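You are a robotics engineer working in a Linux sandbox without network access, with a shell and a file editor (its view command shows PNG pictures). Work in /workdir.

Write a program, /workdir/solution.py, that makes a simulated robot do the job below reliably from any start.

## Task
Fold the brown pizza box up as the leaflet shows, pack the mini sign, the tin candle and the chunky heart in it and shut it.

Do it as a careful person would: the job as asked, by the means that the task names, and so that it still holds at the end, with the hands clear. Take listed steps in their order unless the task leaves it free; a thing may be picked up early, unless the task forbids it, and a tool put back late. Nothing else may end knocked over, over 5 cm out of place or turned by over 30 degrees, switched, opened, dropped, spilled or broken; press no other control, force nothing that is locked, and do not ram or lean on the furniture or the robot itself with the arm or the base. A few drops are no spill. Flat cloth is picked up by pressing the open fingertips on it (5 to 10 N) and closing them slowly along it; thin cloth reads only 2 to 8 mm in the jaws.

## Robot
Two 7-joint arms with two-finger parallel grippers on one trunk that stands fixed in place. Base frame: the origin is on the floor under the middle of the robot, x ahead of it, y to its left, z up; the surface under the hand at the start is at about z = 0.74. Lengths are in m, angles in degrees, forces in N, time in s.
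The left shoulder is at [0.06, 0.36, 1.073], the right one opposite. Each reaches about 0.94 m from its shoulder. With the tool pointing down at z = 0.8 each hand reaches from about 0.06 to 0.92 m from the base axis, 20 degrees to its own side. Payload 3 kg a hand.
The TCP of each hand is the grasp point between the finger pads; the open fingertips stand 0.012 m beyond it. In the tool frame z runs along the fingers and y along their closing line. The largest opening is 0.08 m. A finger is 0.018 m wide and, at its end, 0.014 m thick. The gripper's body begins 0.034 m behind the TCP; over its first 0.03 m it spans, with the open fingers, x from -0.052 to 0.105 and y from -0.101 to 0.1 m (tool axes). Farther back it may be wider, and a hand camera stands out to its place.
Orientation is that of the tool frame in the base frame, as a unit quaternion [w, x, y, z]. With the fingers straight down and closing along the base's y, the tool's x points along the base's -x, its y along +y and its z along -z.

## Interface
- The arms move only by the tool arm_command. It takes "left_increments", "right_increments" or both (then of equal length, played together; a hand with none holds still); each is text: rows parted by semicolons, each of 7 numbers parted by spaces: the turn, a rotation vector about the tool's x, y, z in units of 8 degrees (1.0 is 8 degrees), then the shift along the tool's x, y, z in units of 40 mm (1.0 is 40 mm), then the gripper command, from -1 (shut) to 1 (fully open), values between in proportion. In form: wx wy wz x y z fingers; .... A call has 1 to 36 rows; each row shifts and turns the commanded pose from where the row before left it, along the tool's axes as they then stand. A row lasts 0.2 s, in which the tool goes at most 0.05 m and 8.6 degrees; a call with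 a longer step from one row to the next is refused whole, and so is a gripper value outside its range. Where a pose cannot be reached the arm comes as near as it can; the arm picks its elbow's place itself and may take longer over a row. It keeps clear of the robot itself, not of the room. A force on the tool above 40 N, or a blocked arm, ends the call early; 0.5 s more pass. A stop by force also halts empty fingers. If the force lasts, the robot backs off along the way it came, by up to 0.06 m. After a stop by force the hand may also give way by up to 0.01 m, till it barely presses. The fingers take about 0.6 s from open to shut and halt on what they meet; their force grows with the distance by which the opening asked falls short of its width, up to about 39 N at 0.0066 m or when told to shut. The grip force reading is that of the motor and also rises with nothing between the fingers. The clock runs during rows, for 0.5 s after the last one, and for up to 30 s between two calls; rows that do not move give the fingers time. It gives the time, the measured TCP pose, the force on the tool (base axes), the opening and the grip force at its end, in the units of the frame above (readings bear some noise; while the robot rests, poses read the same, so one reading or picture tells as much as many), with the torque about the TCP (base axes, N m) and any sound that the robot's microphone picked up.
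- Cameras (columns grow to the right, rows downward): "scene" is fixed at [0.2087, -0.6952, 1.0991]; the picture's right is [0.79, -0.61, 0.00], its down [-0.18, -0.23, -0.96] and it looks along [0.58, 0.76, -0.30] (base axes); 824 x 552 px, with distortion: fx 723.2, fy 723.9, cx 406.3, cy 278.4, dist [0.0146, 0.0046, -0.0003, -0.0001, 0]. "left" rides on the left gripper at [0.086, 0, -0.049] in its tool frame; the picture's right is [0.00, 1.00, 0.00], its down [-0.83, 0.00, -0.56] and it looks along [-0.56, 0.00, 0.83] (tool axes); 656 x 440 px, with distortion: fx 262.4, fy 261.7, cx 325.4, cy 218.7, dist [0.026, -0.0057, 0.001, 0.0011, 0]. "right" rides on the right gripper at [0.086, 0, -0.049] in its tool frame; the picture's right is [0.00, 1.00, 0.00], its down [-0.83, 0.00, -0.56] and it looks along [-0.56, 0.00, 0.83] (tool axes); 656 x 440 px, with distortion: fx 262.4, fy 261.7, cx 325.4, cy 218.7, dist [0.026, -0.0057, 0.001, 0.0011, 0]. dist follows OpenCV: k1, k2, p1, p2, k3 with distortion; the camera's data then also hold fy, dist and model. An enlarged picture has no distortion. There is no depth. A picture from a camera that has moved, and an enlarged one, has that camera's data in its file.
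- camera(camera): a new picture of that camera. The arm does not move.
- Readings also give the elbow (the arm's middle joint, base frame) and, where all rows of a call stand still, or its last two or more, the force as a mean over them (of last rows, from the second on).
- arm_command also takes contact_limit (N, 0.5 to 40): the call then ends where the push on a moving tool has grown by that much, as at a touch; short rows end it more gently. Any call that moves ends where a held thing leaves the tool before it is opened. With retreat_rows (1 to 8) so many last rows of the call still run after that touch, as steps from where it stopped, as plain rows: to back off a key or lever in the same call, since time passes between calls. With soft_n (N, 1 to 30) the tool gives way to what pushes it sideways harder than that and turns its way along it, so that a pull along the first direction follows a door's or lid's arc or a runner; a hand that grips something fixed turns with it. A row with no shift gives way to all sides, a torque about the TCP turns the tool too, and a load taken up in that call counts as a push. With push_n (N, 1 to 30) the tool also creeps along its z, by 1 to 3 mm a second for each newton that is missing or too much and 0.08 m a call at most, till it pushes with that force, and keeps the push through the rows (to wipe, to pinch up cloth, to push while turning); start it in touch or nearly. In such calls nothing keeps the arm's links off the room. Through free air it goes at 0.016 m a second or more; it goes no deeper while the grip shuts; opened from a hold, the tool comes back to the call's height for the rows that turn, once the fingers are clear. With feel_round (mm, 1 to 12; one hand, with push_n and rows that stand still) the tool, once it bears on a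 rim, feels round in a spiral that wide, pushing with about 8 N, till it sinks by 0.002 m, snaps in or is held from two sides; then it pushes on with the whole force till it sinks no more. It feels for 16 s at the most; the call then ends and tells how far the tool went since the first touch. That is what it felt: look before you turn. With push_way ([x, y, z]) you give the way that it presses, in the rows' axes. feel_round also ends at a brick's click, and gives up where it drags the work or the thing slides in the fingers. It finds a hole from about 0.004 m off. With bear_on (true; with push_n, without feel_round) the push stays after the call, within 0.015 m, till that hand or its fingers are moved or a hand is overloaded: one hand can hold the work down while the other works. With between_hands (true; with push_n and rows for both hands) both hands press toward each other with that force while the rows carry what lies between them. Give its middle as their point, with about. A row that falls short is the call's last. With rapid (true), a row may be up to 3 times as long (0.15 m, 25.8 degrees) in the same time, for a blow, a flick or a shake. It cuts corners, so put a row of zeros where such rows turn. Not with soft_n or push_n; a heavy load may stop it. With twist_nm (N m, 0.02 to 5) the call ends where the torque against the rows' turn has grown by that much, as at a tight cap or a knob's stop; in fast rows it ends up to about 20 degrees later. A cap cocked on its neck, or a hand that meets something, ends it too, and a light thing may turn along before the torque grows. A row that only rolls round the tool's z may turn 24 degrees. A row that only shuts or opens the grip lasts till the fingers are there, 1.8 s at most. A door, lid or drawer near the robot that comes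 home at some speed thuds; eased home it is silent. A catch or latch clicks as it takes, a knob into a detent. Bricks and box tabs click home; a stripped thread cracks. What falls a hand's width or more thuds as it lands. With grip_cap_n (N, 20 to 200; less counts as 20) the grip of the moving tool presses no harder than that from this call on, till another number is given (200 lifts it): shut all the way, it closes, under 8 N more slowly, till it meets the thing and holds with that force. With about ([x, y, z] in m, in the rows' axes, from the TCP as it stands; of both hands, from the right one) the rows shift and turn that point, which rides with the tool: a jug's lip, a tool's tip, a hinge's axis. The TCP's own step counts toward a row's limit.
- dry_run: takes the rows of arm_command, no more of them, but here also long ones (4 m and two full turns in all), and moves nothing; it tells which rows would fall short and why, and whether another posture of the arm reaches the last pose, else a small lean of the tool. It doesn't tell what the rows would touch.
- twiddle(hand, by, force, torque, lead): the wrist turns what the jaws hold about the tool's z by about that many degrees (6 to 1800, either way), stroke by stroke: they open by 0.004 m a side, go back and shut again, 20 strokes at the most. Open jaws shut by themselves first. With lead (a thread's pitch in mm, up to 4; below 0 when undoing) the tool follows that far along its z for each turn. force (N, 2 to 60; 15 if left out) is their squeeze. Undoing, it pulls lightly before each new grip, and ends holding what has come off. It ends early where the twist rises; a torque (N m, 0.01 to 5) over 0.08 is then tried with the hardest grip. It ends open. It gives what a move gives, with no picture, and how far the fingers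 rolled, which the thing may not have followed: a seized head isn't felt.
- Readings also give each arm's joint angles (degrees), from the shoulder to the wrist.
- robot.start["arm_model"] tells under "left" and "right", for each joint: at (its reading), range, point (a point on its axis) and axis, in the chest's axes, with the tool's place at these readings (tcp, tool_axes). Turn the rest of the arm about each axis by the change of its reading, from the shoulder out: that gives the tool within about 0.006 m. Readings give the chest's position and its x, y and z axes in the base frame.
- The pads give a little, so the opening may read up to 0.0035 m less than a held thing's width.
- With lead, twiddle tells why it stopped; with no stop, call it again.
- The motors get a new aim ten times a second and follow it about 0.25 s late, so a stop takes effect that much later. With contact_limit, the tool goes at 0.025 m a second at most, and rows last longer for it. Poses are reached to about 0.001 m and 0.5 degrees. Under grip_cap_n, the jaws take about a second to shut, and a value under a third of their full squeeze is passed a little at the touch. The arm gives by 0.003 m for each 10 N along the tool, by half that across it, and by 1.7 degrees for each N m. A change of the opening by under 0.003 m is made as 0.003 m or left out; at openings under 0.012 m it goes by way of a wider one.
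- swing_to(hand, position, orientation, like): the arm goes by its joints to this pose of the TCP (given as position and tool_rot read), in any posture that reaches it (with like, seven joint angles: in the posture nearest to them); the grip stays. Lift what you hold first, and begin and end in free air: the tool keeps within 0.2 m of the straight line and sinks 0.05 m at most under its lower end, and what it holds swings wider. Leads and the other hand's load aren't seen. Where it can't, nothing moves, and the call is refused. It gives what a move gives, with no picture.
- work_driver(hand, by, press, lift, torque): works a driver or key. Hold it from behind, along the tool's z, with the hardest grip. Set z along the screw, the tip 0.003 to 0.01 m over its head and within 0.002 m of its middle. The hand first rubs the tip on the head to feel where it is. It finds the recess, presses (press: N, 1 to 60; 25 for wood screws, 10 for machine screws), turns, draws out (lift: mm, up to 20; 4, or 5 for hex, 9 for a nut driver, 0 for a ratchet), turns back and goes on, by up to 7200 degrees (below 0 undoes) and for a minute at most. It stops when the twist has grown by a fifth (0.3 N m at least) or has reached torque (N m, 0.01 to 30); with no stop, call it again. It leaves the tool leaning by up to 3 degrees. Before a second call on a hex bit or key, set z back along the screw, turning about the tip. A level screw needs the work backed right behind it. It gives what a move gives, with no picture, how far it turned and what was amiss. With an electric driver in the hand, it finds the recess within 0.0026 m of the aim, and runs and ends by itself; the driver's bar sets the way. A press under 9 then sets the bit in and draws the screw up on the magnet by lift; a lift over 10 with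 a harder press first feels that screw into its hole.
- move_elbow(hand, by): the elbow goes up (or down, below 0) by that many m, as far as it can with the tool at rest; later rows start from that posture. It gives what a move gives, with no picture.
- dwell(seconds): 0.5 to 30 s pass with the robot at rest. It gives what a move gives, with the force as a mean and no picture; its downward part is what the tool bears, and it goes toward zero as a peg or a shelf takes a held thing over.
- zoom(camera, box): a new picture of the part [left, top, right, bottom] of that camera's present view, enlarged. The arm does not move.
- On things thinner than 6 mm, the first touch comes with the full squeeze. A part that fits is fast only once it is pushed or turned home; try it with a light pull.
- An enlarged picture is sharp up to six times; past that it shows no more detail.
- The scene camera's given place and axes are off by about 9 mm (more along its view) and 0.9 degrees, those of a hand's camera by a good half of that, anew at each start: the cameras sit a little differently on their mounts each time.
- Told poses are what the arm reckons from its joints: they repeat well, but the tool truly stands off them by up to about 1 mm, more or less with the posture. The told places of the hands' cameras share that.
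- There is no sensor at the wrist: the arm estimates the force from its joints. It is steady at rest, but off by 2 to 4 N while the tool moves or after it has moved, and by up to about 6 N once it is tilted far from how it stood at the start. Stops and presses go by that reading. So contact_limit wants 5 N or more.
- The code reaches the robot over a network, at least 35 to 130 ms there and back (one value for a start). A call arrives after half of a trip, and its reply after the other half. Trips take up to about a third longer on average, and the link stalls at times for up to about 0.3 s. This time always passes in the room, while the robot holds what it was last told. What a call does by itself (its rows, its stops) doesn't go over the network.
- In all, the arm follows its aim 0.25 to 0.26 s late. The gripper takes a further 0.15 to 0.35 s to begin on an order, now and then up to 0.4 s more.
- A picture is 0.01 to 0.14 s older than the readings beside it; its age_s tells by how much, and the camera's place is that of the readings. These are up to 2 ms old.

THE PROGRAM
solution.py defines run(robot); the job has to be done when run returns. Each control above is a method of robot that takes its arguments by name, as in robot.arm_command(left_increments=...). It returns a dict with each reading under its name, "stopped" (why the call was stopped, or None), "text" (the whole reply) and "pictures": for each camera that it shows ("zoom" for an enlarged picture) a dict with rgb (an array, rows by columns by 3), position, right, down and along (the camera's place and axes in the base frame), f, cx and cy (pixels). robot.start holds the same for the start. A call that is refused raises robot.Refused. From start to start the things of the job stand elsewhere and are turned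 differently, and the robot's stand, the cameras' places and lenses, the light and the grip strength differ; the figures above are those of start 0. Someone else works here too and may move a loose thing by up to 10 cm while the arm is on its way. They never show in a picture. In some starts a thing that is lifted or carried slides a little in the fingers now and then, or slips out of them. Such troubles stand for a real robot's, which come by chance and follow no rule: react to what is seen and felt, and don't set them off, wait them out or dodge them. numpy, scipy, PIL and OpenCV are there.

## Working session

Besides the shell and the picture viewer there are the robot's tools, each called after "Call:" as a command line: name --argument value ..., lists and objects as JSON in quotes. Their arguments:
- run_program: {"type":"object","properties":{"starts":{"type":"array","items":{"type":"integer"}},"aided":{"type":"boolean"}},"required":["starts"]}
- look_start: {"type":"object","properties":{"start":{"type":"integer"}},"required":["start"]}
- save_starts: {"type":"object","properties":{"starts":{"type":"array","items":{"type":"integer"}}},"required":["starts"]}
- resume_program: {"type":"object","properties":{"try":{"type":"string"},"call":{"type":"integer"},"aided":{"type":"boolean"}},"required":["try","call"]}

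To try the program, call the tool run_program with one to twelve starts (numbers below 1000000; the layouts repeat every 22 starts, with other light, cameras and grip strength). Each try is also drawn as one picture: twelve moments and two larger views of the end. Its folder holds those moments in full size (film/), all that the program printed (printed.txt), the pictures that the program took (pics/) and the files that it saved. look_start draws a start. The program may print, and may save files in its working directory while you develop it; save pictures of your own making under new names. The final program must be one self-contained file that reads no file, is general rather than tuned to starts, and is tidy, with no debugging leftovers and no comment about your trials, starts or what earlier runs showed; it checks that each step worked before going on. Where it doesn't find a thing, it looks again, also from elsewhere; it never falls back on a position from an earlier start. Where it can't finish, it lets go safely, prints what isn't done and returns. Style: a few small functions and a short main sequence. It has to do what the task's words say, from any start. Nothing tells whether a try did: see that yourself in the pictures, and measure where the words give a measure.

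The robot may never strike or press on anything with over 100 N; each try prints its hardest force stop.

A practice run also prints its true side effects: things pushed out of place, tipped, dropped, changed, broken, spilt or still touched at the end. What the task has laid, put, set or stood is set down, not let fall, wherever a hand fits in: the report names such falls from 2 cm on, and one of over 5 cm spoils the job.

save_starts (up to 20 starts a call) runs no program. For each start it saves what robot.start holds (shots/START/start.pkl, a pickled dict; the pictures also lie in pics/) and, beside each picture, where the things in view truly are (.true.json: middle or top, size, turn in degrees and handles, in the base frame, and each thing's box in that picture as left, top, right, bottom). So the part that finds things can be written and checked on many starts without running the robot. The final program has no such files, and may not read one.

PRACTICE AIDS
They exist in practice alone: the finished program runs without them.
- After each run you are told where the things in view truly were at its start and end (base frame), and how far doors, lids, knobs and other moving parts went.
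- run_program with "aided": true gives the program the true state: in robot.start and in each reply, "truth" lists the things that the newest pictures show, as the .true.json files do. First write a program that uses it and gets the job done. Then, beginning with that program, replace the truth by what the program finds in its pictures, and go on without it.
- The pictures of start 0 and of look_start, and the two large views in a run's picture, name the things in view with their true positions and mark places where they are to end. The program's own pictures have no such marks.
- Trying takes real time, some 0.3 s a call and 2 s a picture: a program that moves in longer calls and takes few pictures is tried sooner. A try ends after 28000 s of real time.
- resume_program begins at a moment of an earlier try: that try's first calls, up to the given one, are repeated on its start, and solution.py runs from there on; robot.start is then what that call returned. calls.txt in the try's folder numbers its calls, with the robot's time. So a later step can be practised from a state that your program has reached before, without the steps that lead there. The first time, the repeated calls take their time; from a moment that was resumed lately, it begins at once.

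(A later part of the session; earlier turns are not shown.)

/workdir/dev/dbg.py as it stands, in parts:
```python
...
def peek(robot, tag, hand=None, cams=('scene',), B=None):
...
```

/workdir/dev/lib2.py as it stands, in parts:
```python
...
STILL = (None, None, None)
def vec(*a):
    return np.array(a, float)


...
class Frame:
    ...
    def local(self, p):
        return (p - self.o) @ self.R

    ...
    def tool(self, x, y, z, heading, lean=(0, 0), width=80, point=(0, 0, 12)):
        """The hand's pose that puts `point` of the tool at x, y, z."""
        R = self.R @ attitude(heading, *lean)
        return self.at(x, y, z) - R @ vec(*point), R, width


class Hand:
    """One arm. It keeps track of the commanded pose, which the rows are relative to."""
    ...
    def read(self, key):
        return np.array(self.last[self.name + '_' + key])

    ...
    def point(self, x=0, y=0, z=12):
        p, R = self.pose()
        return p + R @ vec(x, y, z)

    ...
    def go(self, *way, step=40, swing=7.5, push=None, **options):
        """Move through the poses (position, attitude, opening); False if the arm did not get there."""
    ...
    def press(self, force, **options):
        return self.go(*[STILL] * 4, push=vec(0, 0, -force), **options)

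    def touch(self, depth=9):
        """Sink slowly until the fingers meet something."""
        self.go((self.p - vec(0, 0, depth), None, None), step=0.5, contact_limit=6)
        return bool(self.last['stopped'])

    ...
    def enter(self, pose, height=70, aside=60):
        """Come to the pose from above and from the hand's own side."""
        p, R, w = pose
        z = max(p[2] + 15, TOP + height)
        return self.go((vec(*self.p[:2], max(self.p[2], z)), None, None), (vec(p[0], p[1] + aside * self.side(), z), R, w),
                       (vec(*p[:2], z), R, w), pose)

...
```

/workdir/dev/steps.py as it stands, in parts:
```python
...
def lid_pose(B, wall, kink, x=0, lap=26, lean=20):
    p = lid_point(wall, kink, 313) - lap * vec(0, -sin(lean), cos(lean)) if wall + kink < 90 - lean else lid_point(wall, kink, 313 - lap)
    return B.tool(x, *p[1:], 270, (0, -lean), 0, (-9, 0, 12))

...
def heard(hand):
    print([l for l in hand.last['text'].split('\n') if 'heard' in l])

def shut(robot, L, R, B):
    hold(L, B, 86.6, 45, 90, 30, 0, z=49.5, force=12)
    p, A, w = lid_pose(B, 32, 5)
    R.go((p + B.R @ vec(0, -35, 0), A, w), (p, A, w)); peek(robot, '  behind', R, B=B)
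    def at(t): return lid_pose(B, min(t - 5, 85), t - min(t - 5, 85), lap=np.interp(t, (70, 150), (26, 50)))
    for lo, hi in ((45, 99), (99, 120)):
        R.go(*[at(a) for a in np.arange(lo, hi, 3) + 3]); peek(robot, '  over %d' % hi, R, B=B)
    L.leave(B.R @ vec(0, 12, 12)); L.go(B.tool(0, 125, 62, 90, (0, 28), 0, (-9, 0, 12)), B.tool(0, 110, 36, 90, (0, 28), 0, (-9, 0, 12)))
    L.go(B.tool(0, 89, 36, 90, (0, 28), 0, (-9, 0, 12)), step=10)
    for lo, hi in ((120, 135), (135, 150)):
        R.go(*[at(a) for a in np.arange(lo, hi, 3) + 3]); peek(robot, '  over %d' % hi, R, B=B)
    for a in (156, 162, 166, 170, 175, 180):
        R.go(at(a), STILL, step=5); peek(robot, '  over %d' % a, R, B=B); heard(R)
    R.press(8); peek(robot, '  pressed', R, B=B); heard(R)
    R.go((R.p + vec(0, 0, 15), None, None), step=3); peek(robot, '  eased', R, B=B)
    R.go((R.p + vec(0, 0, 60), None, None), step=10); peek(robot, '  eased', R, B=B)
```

Call:
resume_program --try "071_start6" --call 268 --aided true

```text
start 6: the program ran to its end; ended at 428 s after 41 calls; force stops 5, the hardest at 48 N; side effects: shipper is still touched; shipper lid is still touched; shipper flap is still touched; shipper right side is still touched; shipper left side is still touched; picture: runs/074_start6/film.png
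truly, at the start (base frame, m): brown pizza box middle [0.574, 0.095, 0.741], turned -177.0 degrees; mini sign middle [0.618, -0.327, 0.751], turned -92.0 degrees; brown pizza box inside top [0.574, 0.094, 0.743], turned -177.0 degrees; tin candle middle [0.844, -0.317, 0.756], turned -105.0 degrees; chunky heart middle [0.659, 0.348, 0.75], turned 83.0 degrees; brown pizza box front wall middle [0.567, 0.211, 0.741], turned to -0.0 degrees (shut 90.0, open 0.0); brown pizza box wall top middle [0.566, 0.238, 0.741], turned to -0.0 degrees (shut 90.0, open 0.0); brown pizza box inner wall middle [0.564, 0.265, 0.741], turned to 0.0 degrees (shut 90.0, open 0.0); brown pizza box left front ear middle [0.678, 0.219, 0.741], turned to -0.0 degrees (shut 90.0, open 0.0); brown pizza box left side middle [0.684, 0.102, 0.741], turned to 0.0 degrees (shut 90.0, open 0.0); brown pizza box right front ear middle [0.457, 0.206, 0.741], turned to -0.0 degrees (shut 90.0, open 0.0); brown pizza box right lid wing middle [0.486, -0.139, 0.741], turned to 0.0 degrees (shut 90.0, open 0.0); brown pizza box right side middle [0.463, 0.089, 0.741], turned to -0.0 degrees (shut 90.0, open 0.0); brown pizza box lid flap middle [0.593, -0.236, 0.741], turned to 0.0 degrees (shut 90.0, open 0.0); brown pizza box lid middle [0.587, -0.131, 0.741], turned to 0.0 degrees (shut 90.0, open 0.0); brown pizza box back wall middle [0.58, -0.02, 0.741], turned to -0.0 degrees (shut 90.0, open 0.0)
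truly, at the end (base frame, m): brown pizza box middle [0.516, 0.222, 0.775], turned -180.0 degrees; mini sign middle [0.618, -0.327, 0.751], turned -92.0 degrees; brown pizza box inside top [0.516, 0.221, 0.777], turned -180.0 degrees; tin candle middle [0.844, -0.317, 0.756], turned -105.0 degrees; chunky heart middle [0.659, 0.348, 0.75], turned 83.0 degrees; brown pizza box lid middle [0.516, 0.125, 0.942], turned to -9.3 degrees (shut 90.0, open 0.0); brown pizza box right side middle [0.429, 0.23, 0.797], turned to 89.2 degrees (shut 90.0, open 0.0); brown pizza box left lid wing middle [0.598, 0.143, 0.948], turned to 90.8 degrees (shut 90.0, open 0.0); brown pizza box right lid wing middle [0.434, 0.143, 0.948], turned to 90.9 degrees (shut 90.0, open 0.0); brown pizza box left side middle [0.603, 0.231, 0.797], turned to 89.1 degrees (shut 90.0, open 0.0); brown pizza box inner wall middle [0.515, 0.31, 0.767], turned to 90.4 degrees (shut 90.0, open 0.0); brown pizza box back wall middle [0.516, 0.137, 0.832], turned to 69.5 degrees (shut 90.0, open 0.0); brown pizza box front wall middle [0.515, 0.316, 0.764], turned to 89.4 degrees (shut 90.0, open 0.0); brown pizza box right back ear middle [0.456, 0.148, 0.83], turned to 89.2 degrees (shut 90.0, open 0.0); brown pizza box wall top middle [0.515, 0.322, 0.787], turned to 88.7 degrees (shut 90.0, open 0.0); brown pizza box left back ear middle [0.576, 0.149, 0.83], turned to 90.5 degrees (shut 90.0, open 0.0)
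truly, parts that move: brown pizza box front wall turns from 90 (shut) to 0 (open) degrees: -0 at the start, -0 to 90.5 on the way, 89.4 at the end; brown pizza box wall top turns from 90 (shut) to 0 (open) degrees: -0 at the start, -0 to 91 on the way, 88.7 at the end; brown pizza box inner wall turns from 90 (shut) to 0 (open) degrees: 0 at the start, 0 to 90.4 on the way, 90.4 at the end; brown pizza box left front ear turns from 90 (shut) to 0 (open) degrees: -0 at the start, -0 to -0 on the way, -0 at the end; brown pizza box left side turns from 90 (shut) to 0 (open) degrees: 0 at the start, 0 to 89.3 on the way, 89.1 at the end; brown pizza box right front ear turns from 90 (shut) to 0 (open) degrees: -0 at the start, -0 to 90 on the way, 89.6 at the end; brown pizza box right lid wing turns from 90 (shut) to 0 (open) degrees: 0 at the start, 0 to 91 on the way, 90.9 at the end; brown pizza box right side turns from 90 (shut) to 0 (open) degrees: -0 at the start, -0 to 89.3 on the way, 89.2 at the end
begin | fS=89 nS=89 nFE=90 fBE=90 nBE=89 FW=90 WT=91 IW=90 BW=40 LID=6 nW=91 | 509.8 109.2 0.0  
[-100.4   36.3   98.1  166.3  -39.5   25.1  -53.6]
[ 12.8  -4.2  -0.4 143.3   0.   40.8 -77.6] time: 383.9
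left_position: [0.5091, 0.1979, 0.7762]
left_tool_rot: [0.001, -0.001, 1.0, 0.0]
left_wrist_force: [0.3, 1.2, 8.7]
left_still pressing with: 10
left_torque: [0.22, -0.08, -0.03]
left_width
back | WT=90 BW=32 LID=5 fW=91 FLAP=91 | 509.8 109.4 0.2  
  met [86.7 44.9 54.3] [1.9 0.3 1.3]
  hold [86.8 44.8 54. ] [ 1.6 -0.7 10.9]
  behind |  | 509.8 109.4 0.2 1 | tip [  -0.1 -271.2  102.5] F [-0.8  1.2 -0.7] w 0.0
  over 99 | BW=86 LID=13 | 510.1 109.7 0.1 1 | tip [ -0.3 -84.3 183.6] F [-0.7  0.7  1.3] w 0.0
  over 120 | nBE=90 BW=90 LID=28 | 510.1 109.7 0.1  | tip [ -0.1 -39.3 162.3] F [-0.4  1.2  0.5] w 0.0
  over 135 | nBE=88 WT=89 BW=66 LID=19 | 511.4 221.2 0.3  | tip [  1.6 -16.7 145.2] F [-3.2 -5.1 15.1] w 0.0
  over 150 | nBE=90 BW=90 LID=-10 | 511.4 222.4 0.3  | tip [  2.1   0.7 114.4] F [-1.6 -3.1 10.2] w 0.0
  over 156 | fBE=106 nBE=106 | 511.6 224.0 0.5  | tip [  3.6   4.6 112. ] F [ -3.7 -11.1  28.5] w 0.0
[]
   STOP right stopped in row 3 (right hand): the force on the tool passed its limit at 46 N (the readings are from after the
  over 162 | fBE=92 nBE=90 BW=90 LID=-8 | 512.2 224.6 0.2  | tip [  4.6   5.5 110.1] F [-0.1 -1.   1.2] w 3.4
[]
   STOP right stopped in row 6 (right hand): the force on the tool passed its limit at 45 N (the readings are from after the
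  over 166 |  | 512.8 227.4 0.5  | tip [  6.    7.2 109.5] F [-2.3 -0.5  2.7] w 0.0
[]
   STOP right stopped in row 6 (right hand): the force on the tool passed its limit at 46 N (the readings are from after the
  over 170 |  | 513.4 229.0 0.5  | tip [  6.7   8.8 109. ] F [-1.8 -1.2  1. ] w 0.0
[]
   STOP right stopped in row 6 (right hand): the force on the tool passed its limit at 45 N (the readings are from after the
  over 175 |  | 514.2 230.4 0.5  | tip [  7.5  10.4 108.8] F [-1.8 -0.7  0. ] w 0.0
[]
   STOP right stopped in row 6 (right hand): the force on the tool passed its limit at 48 N (the readings are from after the
  over 180 |  | 514.4 232.0 0.5  | tip [  8.5  11.5 108. ] F [-1.3 -1.1  2.6] w 0.0
[]
  pressed | fBE=90 LID=-9 | 514.8 232.0 0.6  | tip [  9.   11.6 107.9] F [-3.1 -2.2  8. ] w 0.0
[]
  eased | BW=87 | 514.4 230.0 0.5 3 | tip [  9.1  10.7 117.7] F [-1.3 -1.5 -1.6] w 0.0
  eased | nBE=89 BW=70 | 515.6 222.0 0.2 21 | tip [  9.4   9.6 175.1] F [ 1.3 -0.4 -9. ] w 0.0
```

```bash
cd /workdir; python - <<'E'
s=open('dev/steps.py').read()
i=s.index('def shut(')
s=s[:i]+'''def shut(robot, L, R, B):
    L.enter(B.tool(0, 88.5, 59, 90, (0, 30), 0, (-9, 0, 12)), 90); L.touch(); L.press(16, bear_on=True); print(B.local(L.point(-9)), L.force)
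    p, A, w = lid_pose(B, 32, 5)
    R.go((p + B.R @ vec(0, -35, 0), A, w), (p, A, w)); peek(robot, '  behind', R, B=B)
    def at(t): return lid_pose(B, min(t - 5, 85), t - min(t - 5, 85), lap=np.interp(t, (70, 150), (26, 50)))
    for lo, hi in ((45, 99), (99, 120), (120, 135), (135, 150)):
        R.go(*[at(a) for a in np.arange(lo, hi, 3) + 3]); peek(robot, '  over %d' % hi, R, B=B)
    for a in (156, 162, 166, 170, 175, 180):
        R.go(at(a), STILL, step=5); peek(robot, '  over %d' % a, R, B=B); heard(R)
    R.press(8); peek(robot, '  pressed', R, B=B); heard(R)
    R.go((R.p + vec(0, 0, 15), None, None), step=3); peek(robot, '  eased', R, B=B)
    R.go((R.p + vec(0, 0, 60), None, None), step=10); peek(robot, '  eased', R, B=B)
'''
open('dev/steps.py','w').write(s)
E
sed -n 268,278p runs/074_start6/calls.txt
sh dev/mk <<'E'
def run(robot):
    L,R=Hand(robot,'left'),Hand(robot,'right')
    B,A=peek(robot,'back')
    shut(robot,L,R,B)
E
```

```text
268 377.7 s camera
269 377.8 s camera
270 379.9 s arm_command
271 383.9 s swing_to
272 385.5 s arm_command
273 386.9 s arm_command
274 388.5 s arm_command
275 388.7 s camera
276 392.8 s arm_command
277 395.8 s arm_command
278 397.2 s arm_command
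```

Call:
resume_program --try "074_start6" --call 275 --aided true

```text
start 6: the program ran to its end; ended at 424 s after 32 calls; force stops 2, the hardest at 47 N; side effects: shipper front is still touched; shipper roll is still touched; shipper lid is still touched; picture: runs/075_start6/film.png
truly, at the start (base frame, m): brown pizza box middle [0.574, 0.095, 0.741], turned -177.0 degrees; mini sign middle [0.618, -0.327, 0.751], turned -92.0 degrees; brown pizza box inside top [0.574, 0.094, 0.743], turned -177.0 degrees; tin candle middle [0.844, -0.317, 0.756], turned -105.0 degrees; chunky heart middle [0.659, 0.348, 0.75], turned 83.0 degrees; brown pizza box front wall middle [0.567, 0.211, 0.741], turned to -0.0 degrees (shut 90.0, open 0.0); brown pizza box wall top middle [0.566, 0.238, 0.741], turned to -0.0 degrees (shut 90.0, open 0.0); brown pizza box inner wall middle [0.564, 0.265, 0.741], turned to 0.0 degrees (shut 90.0, open 0.0); brown pizza box left front ear middle [0.678, 0.219, 0.741], turned to -0.0 degrees (shut 90.0, open 0.0); brown pizza box left side middle [0.684, 0.102, 0.741], turned to 0.0 degrees (shut 90.0, open 0.0); brown pizza box right front ear middle [0.457, 0.206, 0.741], turned to -0.0 degrees (shut 90.0, open 0.0); brown pizza box right lid wing middle [0.486, -0.139, 0.741], turned to 0.0 degrees (shut 90.0, open 0.0); brown pizza box right side middle [0.463, 0.089, 0.741], turned to -0.0 degrees (shut 90.0, open 0.0); brown pizza box lid flap middle [0.593, -0.236, 0.741], turned to 0.0 degrees (shut 90.0, open 0.0); brown pizza box lid middle [0.587, -0.131, 0.741], turned to 0.0 degrees (shut 90.0, open 0.0); brown pizza box back wall middle [0.58, -0.02, 0.741], turned to -0.0 degrees (shut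 90.0, open 0.0)
truly, at the end (base frame, m): brown pizza box middle [0.512, 0.111, 0.742], turned 180.0 degrees; mini sign middle [0.618, -0.327, 0.751], turned -92.0 degrees; brown pizza box inside top [0.512, 0.109, 0.743], turned 180.0 degrees; tin candle middle [0.844, -0.317, 0.756], turned -105.0 degrees; chunky heart middle [0.659, 0.348, 0.75], turned 83.0 degrees; brown pizza box wall top middle [0.513, 0.199, 0.789], turned to 91.5 degrees (shut 90.0, open 0.0); brown pizza box front wall middle [0.513, 0.203, 0.766], turned to 89.4 degrees (shut 90.0, open 0.0); brown pizza box inner wall middle [0.513, 0.196, 0.766], turned to 87.7 degrees (shut 90.0, open 0.0); brown pizza box lid flap middle [0.512, 0.157, 0.885], turned to 89.1 degrees (shut 90.0, open 0.0); brown pizza box right front ear middle [0.455, 0.2, 0.766], turned to 89.6 degrees (shut 90.0, open 0.0); brown pizza box lid middle [0.512, 0.078, 0.844], turned to 60.2 degrees (shut 90.0, open 0.0); brown pizza box right lid wing middle [0.43, 0.093, 0.832], turned to 91.0 degrees (shut 90.0, open 0.0); brown pizza box left lid wing middle [0.593, 0.091, 0.832], turned to 90.8 degrees (shut 90.0, open 0.0); brown pizza box right side middle [0.425, 0.112, 0.766], turned to 89.3 degrees (shut 90.0, open 0.0); brown pizza box left side middle [0.599, 0.11, 0.766], turned to 89.3 degrees (shut 90.0, open 0.0); brown pizza box back wall middle [0.511, 0.015, 0.765], turned to 80.0 degrees (shut 90.0, open 0.0)
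truly, parts that move: brown pizza box front wall turns from 90 (shut) to 0 (open) degrees: -0 at the start, -0 to 89.8 on the way, 89.4 at the end; brown pizza box wall top turns from 90 (shut) to 0 (open) degrees: -0 at the start, -0 to 91.5 on the way, 91.5 at the end; brown pizza box inner wall turns from 90 (shut) to 0 (open) degrees: 0 at the start, 0 to 89.6 on the way, 87.7 at the end; brown pizza box left front ear turns from 90 (shut) to 0 (open) degrees: -0 at the start, -0 to -0 on the way, -0 at the end; brown pizza box left side turns from 90 (shut) to 0 (open) degrees: 0 at the start, 0 to 89.3 on the way, 89.3 at the end; brown pizza box right front ear turns from 90 (shut) to 0 (open) degrees: -0 at the start, -0 to 89.6 on the way, 89.6 at the end; brown pizza box right lid wing turns from 90 (shut) to 0 (open) degrees: 0 at the start, 0 to 91 on the way, 91 at the end; brown pizza box right side turns from 90 (shut) to 0 (open) degrees: -0 at the start, -0 to 89.3 on the way, 89.3 at the end
back | fS=89 nS=89 nFE=90 FW=89 WT=90 IW=89 BW=32 LID=5 fW=91 nW=91 FLAP=91 | 509.8 109.4 0.2  
[-0.3 88.1 53. ] [-1.7  0.5 15.8]
  behind | fBE=90 nBE=89 | 510.2 109.4 0.2  | tip [  -0.3 -272.   102.4] F [-0.9  0.3 -0.7] w 0.0
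  over 99 | BW=86 LID=13 | 510.2 109.2 0.0  | tip [ -0.2 -84.6 183.2] F [0.  0.  0.9] w 0.0
  over 120 | nBE=90 BW=90 LID=28 | 510.2 109.2 0.0  | tip [ -0.7 -39.5 161.6] F [-0.1  0.   1.2] w 0.0
  over 135 | LID=43 | 510.4 109.2 0.2  | tip [ -0.4 -15.5 137.4] F [-1.   0.8 -0.3] w 0.0
  over 150 | LID=58 | 510.4 109.2 0.2  | tip [  0.    1.1 109.6] F [-0.7  1.3  2.2] w 0.0
  over 156 | LID=64 | 510.4 109.2 0.2  | tip [ 0.1  7.1 98.3] F [-1.1  1.   1. ] w 0.0
[]
  over 162 | LID=71 | 510.6 109.2 0.2  | tip [-0.3 12.6 85.3] F [-0.9  1.3  3.2] w 0.0
[]
  over 166 | LID=76 | 510.6 109.2 0.2  | tip [ 0.2 14.8 77.9] F [-0.7  0.3  1.8] w 0.0
[]
  over 170 | fBE=91 nBE=91 | 510.6 109.2 0.2  | tip [ 0.3 15.  77.4] F [-6.9 -7.6 18.3] w 0.0
[]
   STOP right stopped in row 4 (right hand): the force on the tool passed its limit at 44 N (the readings are from after the
  over 175 | WT=91 IW=88 | 511.6 110.0 -0.5  | tip [ 2.2 15.7 78.1] F [0.2 1.8 1.4] w 0.9
[]
   STOP right stopped in row 5 (right hand): the force on the tool passed its limit at 47 N (the readings are from after the
  over 180 | nBE=90 | 511.6 110.6 -0.3  | tip [ 2.5 16.7 77.8] F [-4.3  1.   4.9] w 0.0
[]
  pressed | fBE=90 | 511.8 110.6 -0.5  | tip [ 2.6 16.7 77.7] F [-4.  -1.5  8.2] w 0.0
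[]
  eased | LID=70 | 511.8 110.8 -0.6  | tip [ 2.4 16.3 89.9] F [-2.   1.3 -0.1] w 0.0
  eased | fBE=89 nBE=89 BW=80 LID=60 | 511.8 110.8 -0.6  | tip [  1.8  16.2 150.3] F [-1.4  1.4 -2.1] w 0.0
```

```bash
cd /workdir && cat dev/lib2.py && cat dev/dbg.py && cat dev/mk
```

```text
import cv2
import numpy as np
from scipy.spatial.transform import Rotation as Rot

TOP = 740.0
DOWN = np.diag([-1.0, 1.0, -1.0])
STILL = (None, None, None)


def vec(*a):
    return np.array(a, float)


def sin(a):
    return np.sin(np.radians(a))


def cos(a):
    return np.cos(np.radians(a))


def turn(x, y, z):
    return Rot.from_rotvec(np.radians([x, y, z])).as_matrix()


def attitude(heading, lean_x=0, lean_y=0):
    """Tool pointing down, its camera toward `heading`, its wrist leaning toward +x and +y."""
    return turn(-lean_y, lean_x, 0) @ turn(0, 0, heading - 180) @ DOWN


class Frame:
    """A level frame on the table."""

    def __init__(self, x, y, yaw):
        self.o, self.yaw, self.R = vec(x, y, TOP), yaw, turn(0, 0, yaw)

    def at(self, x, y, z=0):
        return self.o + self.R @ vec(x, y, z)

    def local(self, p):
        return (p - self.o) @ self.R

    def sub(self, x, y, yaw):
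        return Frame(*self.at(x, y)[:2], self.yaw + yaw)

    def tool(self, x, y, z, heading, lean=(0, 0), width=80, point=(0, 0, 12)):
        """The hand's pose that puts `point` of the tool at x, y, z."""
        R = self.R @ attitude(heading, *lean)
        return self.at(x, y, z) - R @ vec(*point), R, width


class Hand:
    """One arm. It keeps track of the commanded pose, which the rows are relative to."""

    def __init__(self, robot, name):
        self.robot, self.name, self.last = robot, name, robot.start
        self.w = self.width
        self.sync()

    def read(self, key):
        return np.array(self.last[self.name + '_' + key])

    @property
    def width(self):
        return float(self.read('width')) * 1000

    @property
    def force(self):
        return self.read('wrist_force')

    def pose(self):
        return self.read('position') * 1000, Rot.from_quat(self.read('tool_rot')[[1, 2, 3, 0]]).as_matrix()

    def sync(self):
        self.p, self.R = self.pose()
        self.crept = False

    def point(self, x=0, y=0, z=12):
        p, R = self.pose()
        return p + R @ vec(x, y, z)

    def angles(self, R):
        """Heading (within the wrist's range) and lean of an attitude."""
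        up = -R[:, 2]
        lean = np.degrees(up[:2] / np.sinc(np.arccos(np.clip(up[2], -1, 1)) / np.pi))
        x = turn(lean[1], -lean[0], 0) @ R[:, 0]
        low = -70 if self.name == 'left' else 70
        return vec((np.degrees(np.arctan2(x[1], x[0])) - low) % 360 + low, *lean)

    def rows(self, way, step, swing):
        rows = []
        for p, R, w in way:
            p0, a0 = self.p, self.angles(self.R)
            p, a = (p0 if p is None else p), (a0 if R is None else self.angles(R))
            self.w = self.w if w is None else w
            n = max(1, int(np.ceil(max(np.linalg.norm(p - p0) / step, np.linalg.norm(a - a0) / swing) - 1e-6)))
            for t in np.arange(1, n + 1) / n:
                q, S = p0 + t * (p - p0), attitude(*(a0 + t * (a - a0)))
                spin = np.degrees(Rot.from_matrix(self.R.T @ S).as_rotvec())
                rows.append([*spin / 8, *(q - self.p) @ self.R / 40, np.clip(self.w / 40 - 1, -1, 1)])
                self.p, self.R = q, S
        return rows

    def go(self, *way, step=40, swing=7.5, push=None, **options):
        """Move through the poses (position, attitude, opening); False if the arm did not get there."""
        if push is not None:
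            self.crept = True
            options.update(push_n=float(np.linalg.norm(push)), push_way=list(push @ self.R / np.linalg.norm(push)))
        rows = self.rows(way, step, swing)
        for i in range(0, len(rows), 36):
            text = ';'.join(' '.join('%.5f' % v for v in row) for row in rows[i:i + 36])
            self.last = self.robot.arm_command(**{self.name + '_increments': text}, **options)
            if self.last['stopped']:
                if 'contact_limit' not in options: print('   STOP', self.name, self.last['stopped'][:110])
                self.sync()
                return False
        if not self.crept and np.linalg.norm(self.pose()[0] - self.p) > 6 + np.linalg.norm(self.force):
            print('   SHORT', self.name, self.pose()[0] - self.p)
            self.sync()
            return False
        return True

    def swing(self, pose):
        """Go to the pose by the joints, with the elbow up."""
        p, R, _ = pose
        azimuth = np.degrees(np.arctan2(360 - p[1] * self.side(), p[0] - 60))
        like = [azimuth - 8, 25, 8, 115, 0, 45, azimuth + (self.angles(R)[0] - 180) * self.side()]
        self.last = self.robot.swing_to(hand=self.name, position=list(p / 1000), orientation=list(Rot.from_matrix(R).as_quat()[[3, 0, 1, 2]]), like=like)
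        self.sync()

    def shift(self, d, w=None, **options):
        return self.go((self.p + d, None, w), **options)

    def press(self, force, **options):
        return self.go(*[STILL] * 4, push=vec(0, 0, -force), **options)

    def touch(self, depth=9):
        """Sink slowly until the fingers meet something."""
        self.go((self.p - vec(0, 0, depth), None, None), step=0.5, contact_limit=6)
        return bool(self.last['stopped'])

    def leave(self, d, w=None):
        """Go clear of what the hand bears on."""
        self.go((self.p + d, None, w), STILL, step=25)
        self.sync()

    def side(self):
        return 1 if self.name == 'left' else -1

    def enter(self, pose, height=70, aside=60):
        """Come to the pose from above and from the hand's own side."""
        p, R, w = pose
        z = max(p[2] + 15, TOP + height)
        return self.go((vec(*self.p[:2], max(self.p[2], z)), None, None), (vec(p[0], p[1] + aside * self.side(), z), R, w),
                       (vec(*p[:2], z), R, w), pose)

    def retire(self, height=120, aside=150):
        return self.go((vec(*self.p[:2], max(self.p[2], TOP + 70)), None, None), (vec(self.p[0], self.p[1] + aside * self.side(), TOP + height), None, None))


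def rect(x0, x1, y0, y1):
    return [(x0, y0), (x1, y0), (x1, y1), (x0, y1)]


# The blank's panels: parent, a point of the crease, the way outward from it, and the outline when flat.
PANELS = {'base': (None, None, None, rect(-86.6, 86.6, -91.5, 91.5)),
          'FW': ('base', (0, 91.5), (0, 1), rect(-85, 85, 91.5, 139.7)),
          'WT': ('FW', (0, 139.7), (0, 1), rect(-83.5, 83.5, 139.7, 146.4)),
          'IW': ('WT', (0, 146.4), (0, 1), rect(-82, 82, 146.4, 191.5)),
          'BW': ('base', (0, -91.5), (0, -1), rect(-85, 85, -139.7, -91.5)),
          'LID': ('BW', (0, -139.7), (0, -1), rect(-82, 82, -312.5, -139.7)),
          'FLAP': ('LID', (0, -312.5), (0, -1), [(-76, -312.5), (76, -312.5), (65.5, -351.7), (-65.5, -351.7)])}
for n, s in (('f', 1), ('n', -1)):
    PANELS[n + 'S'] = ('base', (86.6 * s, 0), (s, 0), rect(86.6 * s, 134.6 * s, -88.2, 88.2))
    PANELS[n + 'FE'] = (n + 'S', (0, 88.2), (0, 1), rect(90 * s, 133 * s, 88.2, 147))
    PANELS[n + 'BE'] = (n + 'S', (0, -88.2), (0, -1), rect(90 * s, 133 * s, -143, -88.2))
    PANELS[n + 'W'] = ('LID', (82 * s, 0), (s, 0), [(82 * s, -305), (122.3 * s, -290), (122.3 * s, -192), (82 * s, -146)])


def folded(name, angles):
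    """Turn and shift that take a panel from the flat blank to its place at these crease angles."""
    parent, point, out, _ = PANELS[name]
    if parent is None:
        return np.eye(3), np.zeros(3)
    R, o = turn(*(angles.get(name, 0) * vec(out[1], -out[0], 0))), vec(*point, 1.5)
    Rp, tp = folded(parent, angles)
    return Rp @ R, Rp @ (o - R @ o) + tp
np.set_printoptions(precision=1, suppress=True, linewidth=170)
def true_box(truth):
    T = {t['name'][16:]: t for t in truth if t['name'].startswith('brown')}
    A, B = [], []
    def add(a, b): A.append(a); B.append(vec(*b[:2]) * 1000)
    if '' in T: add((0, 0), T['']['centre'])
    for n, a in (('right side', (-86.6, 0)), ('left side', (86.6, 0)), ('front wall', (0, 91.5)), ('back wall', (0, -91.5))):
        if n in T: add(a, T[n]['pivot'])
    if len(A) < 2: return None
    A, B = np.array(A), np.array(B); a, b = A - A.mean(0), B - B.mean(0)
    yaw = np.degrees(np.arctan2((a[:, 0] * b[:, 1] - a[:, 1] * b[:, 0]).sum(), (a * b).sum()))
    return Frame(*(B.mean(0) - turn(0, 0, yaw)[:2, :2] @ A.mean(0)), yaw)
SHORT = {'left side':'fS','right side':'nS','left front ear':'fFE','right front ear':'nFE','left back ear':'fBE','right back ear':'nBE','front wall':'FW','wall top':'WT','inner wall':'IW','back wall':'BW','lid':'LID','left lid wing':'fW','right lid wing':'nW','lid flap':'FLAP'}
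SEEN = {}
def peek(robot, tag, hand=None, cams=('scene',), B=None):
    T = sum((robot.camera(camera=c)['truth'] for c in cams), [])
    A = {SHORT[t['name'][16:]]: t['now'] for t in T if 'now' in t}
    N = true_box(T); b = [t for t in T if t['name'] == 'brown pizza box']
    print(tag, '|', ' '.join('%s=%.0f' % (k, A[k]) for k in SHORT.values() if k in A and abs(A[k] - SEEN.get(k, 0)) > 0.9), '|', N and '%.1f %.1f %.1f' % (*N.o[:2], N.yaw), b and b[0]['tilt'] or '',
          '' if hand is None else '| tip %s F %s w %.1f' % ((B or N).local(hand.point()), hand.force @ (B or N).R, hand.width))
    SEEN.update({k: v for k, v in A.items() if abs(v - SEEN.get(k, 0)) > 0.9})
    return N, {**SEEN, **A}
cat /workdir/dev/lib2.py /workdir/dev/dbg.py /workdir/dev/steps.py - > /workdir/solution.py
```

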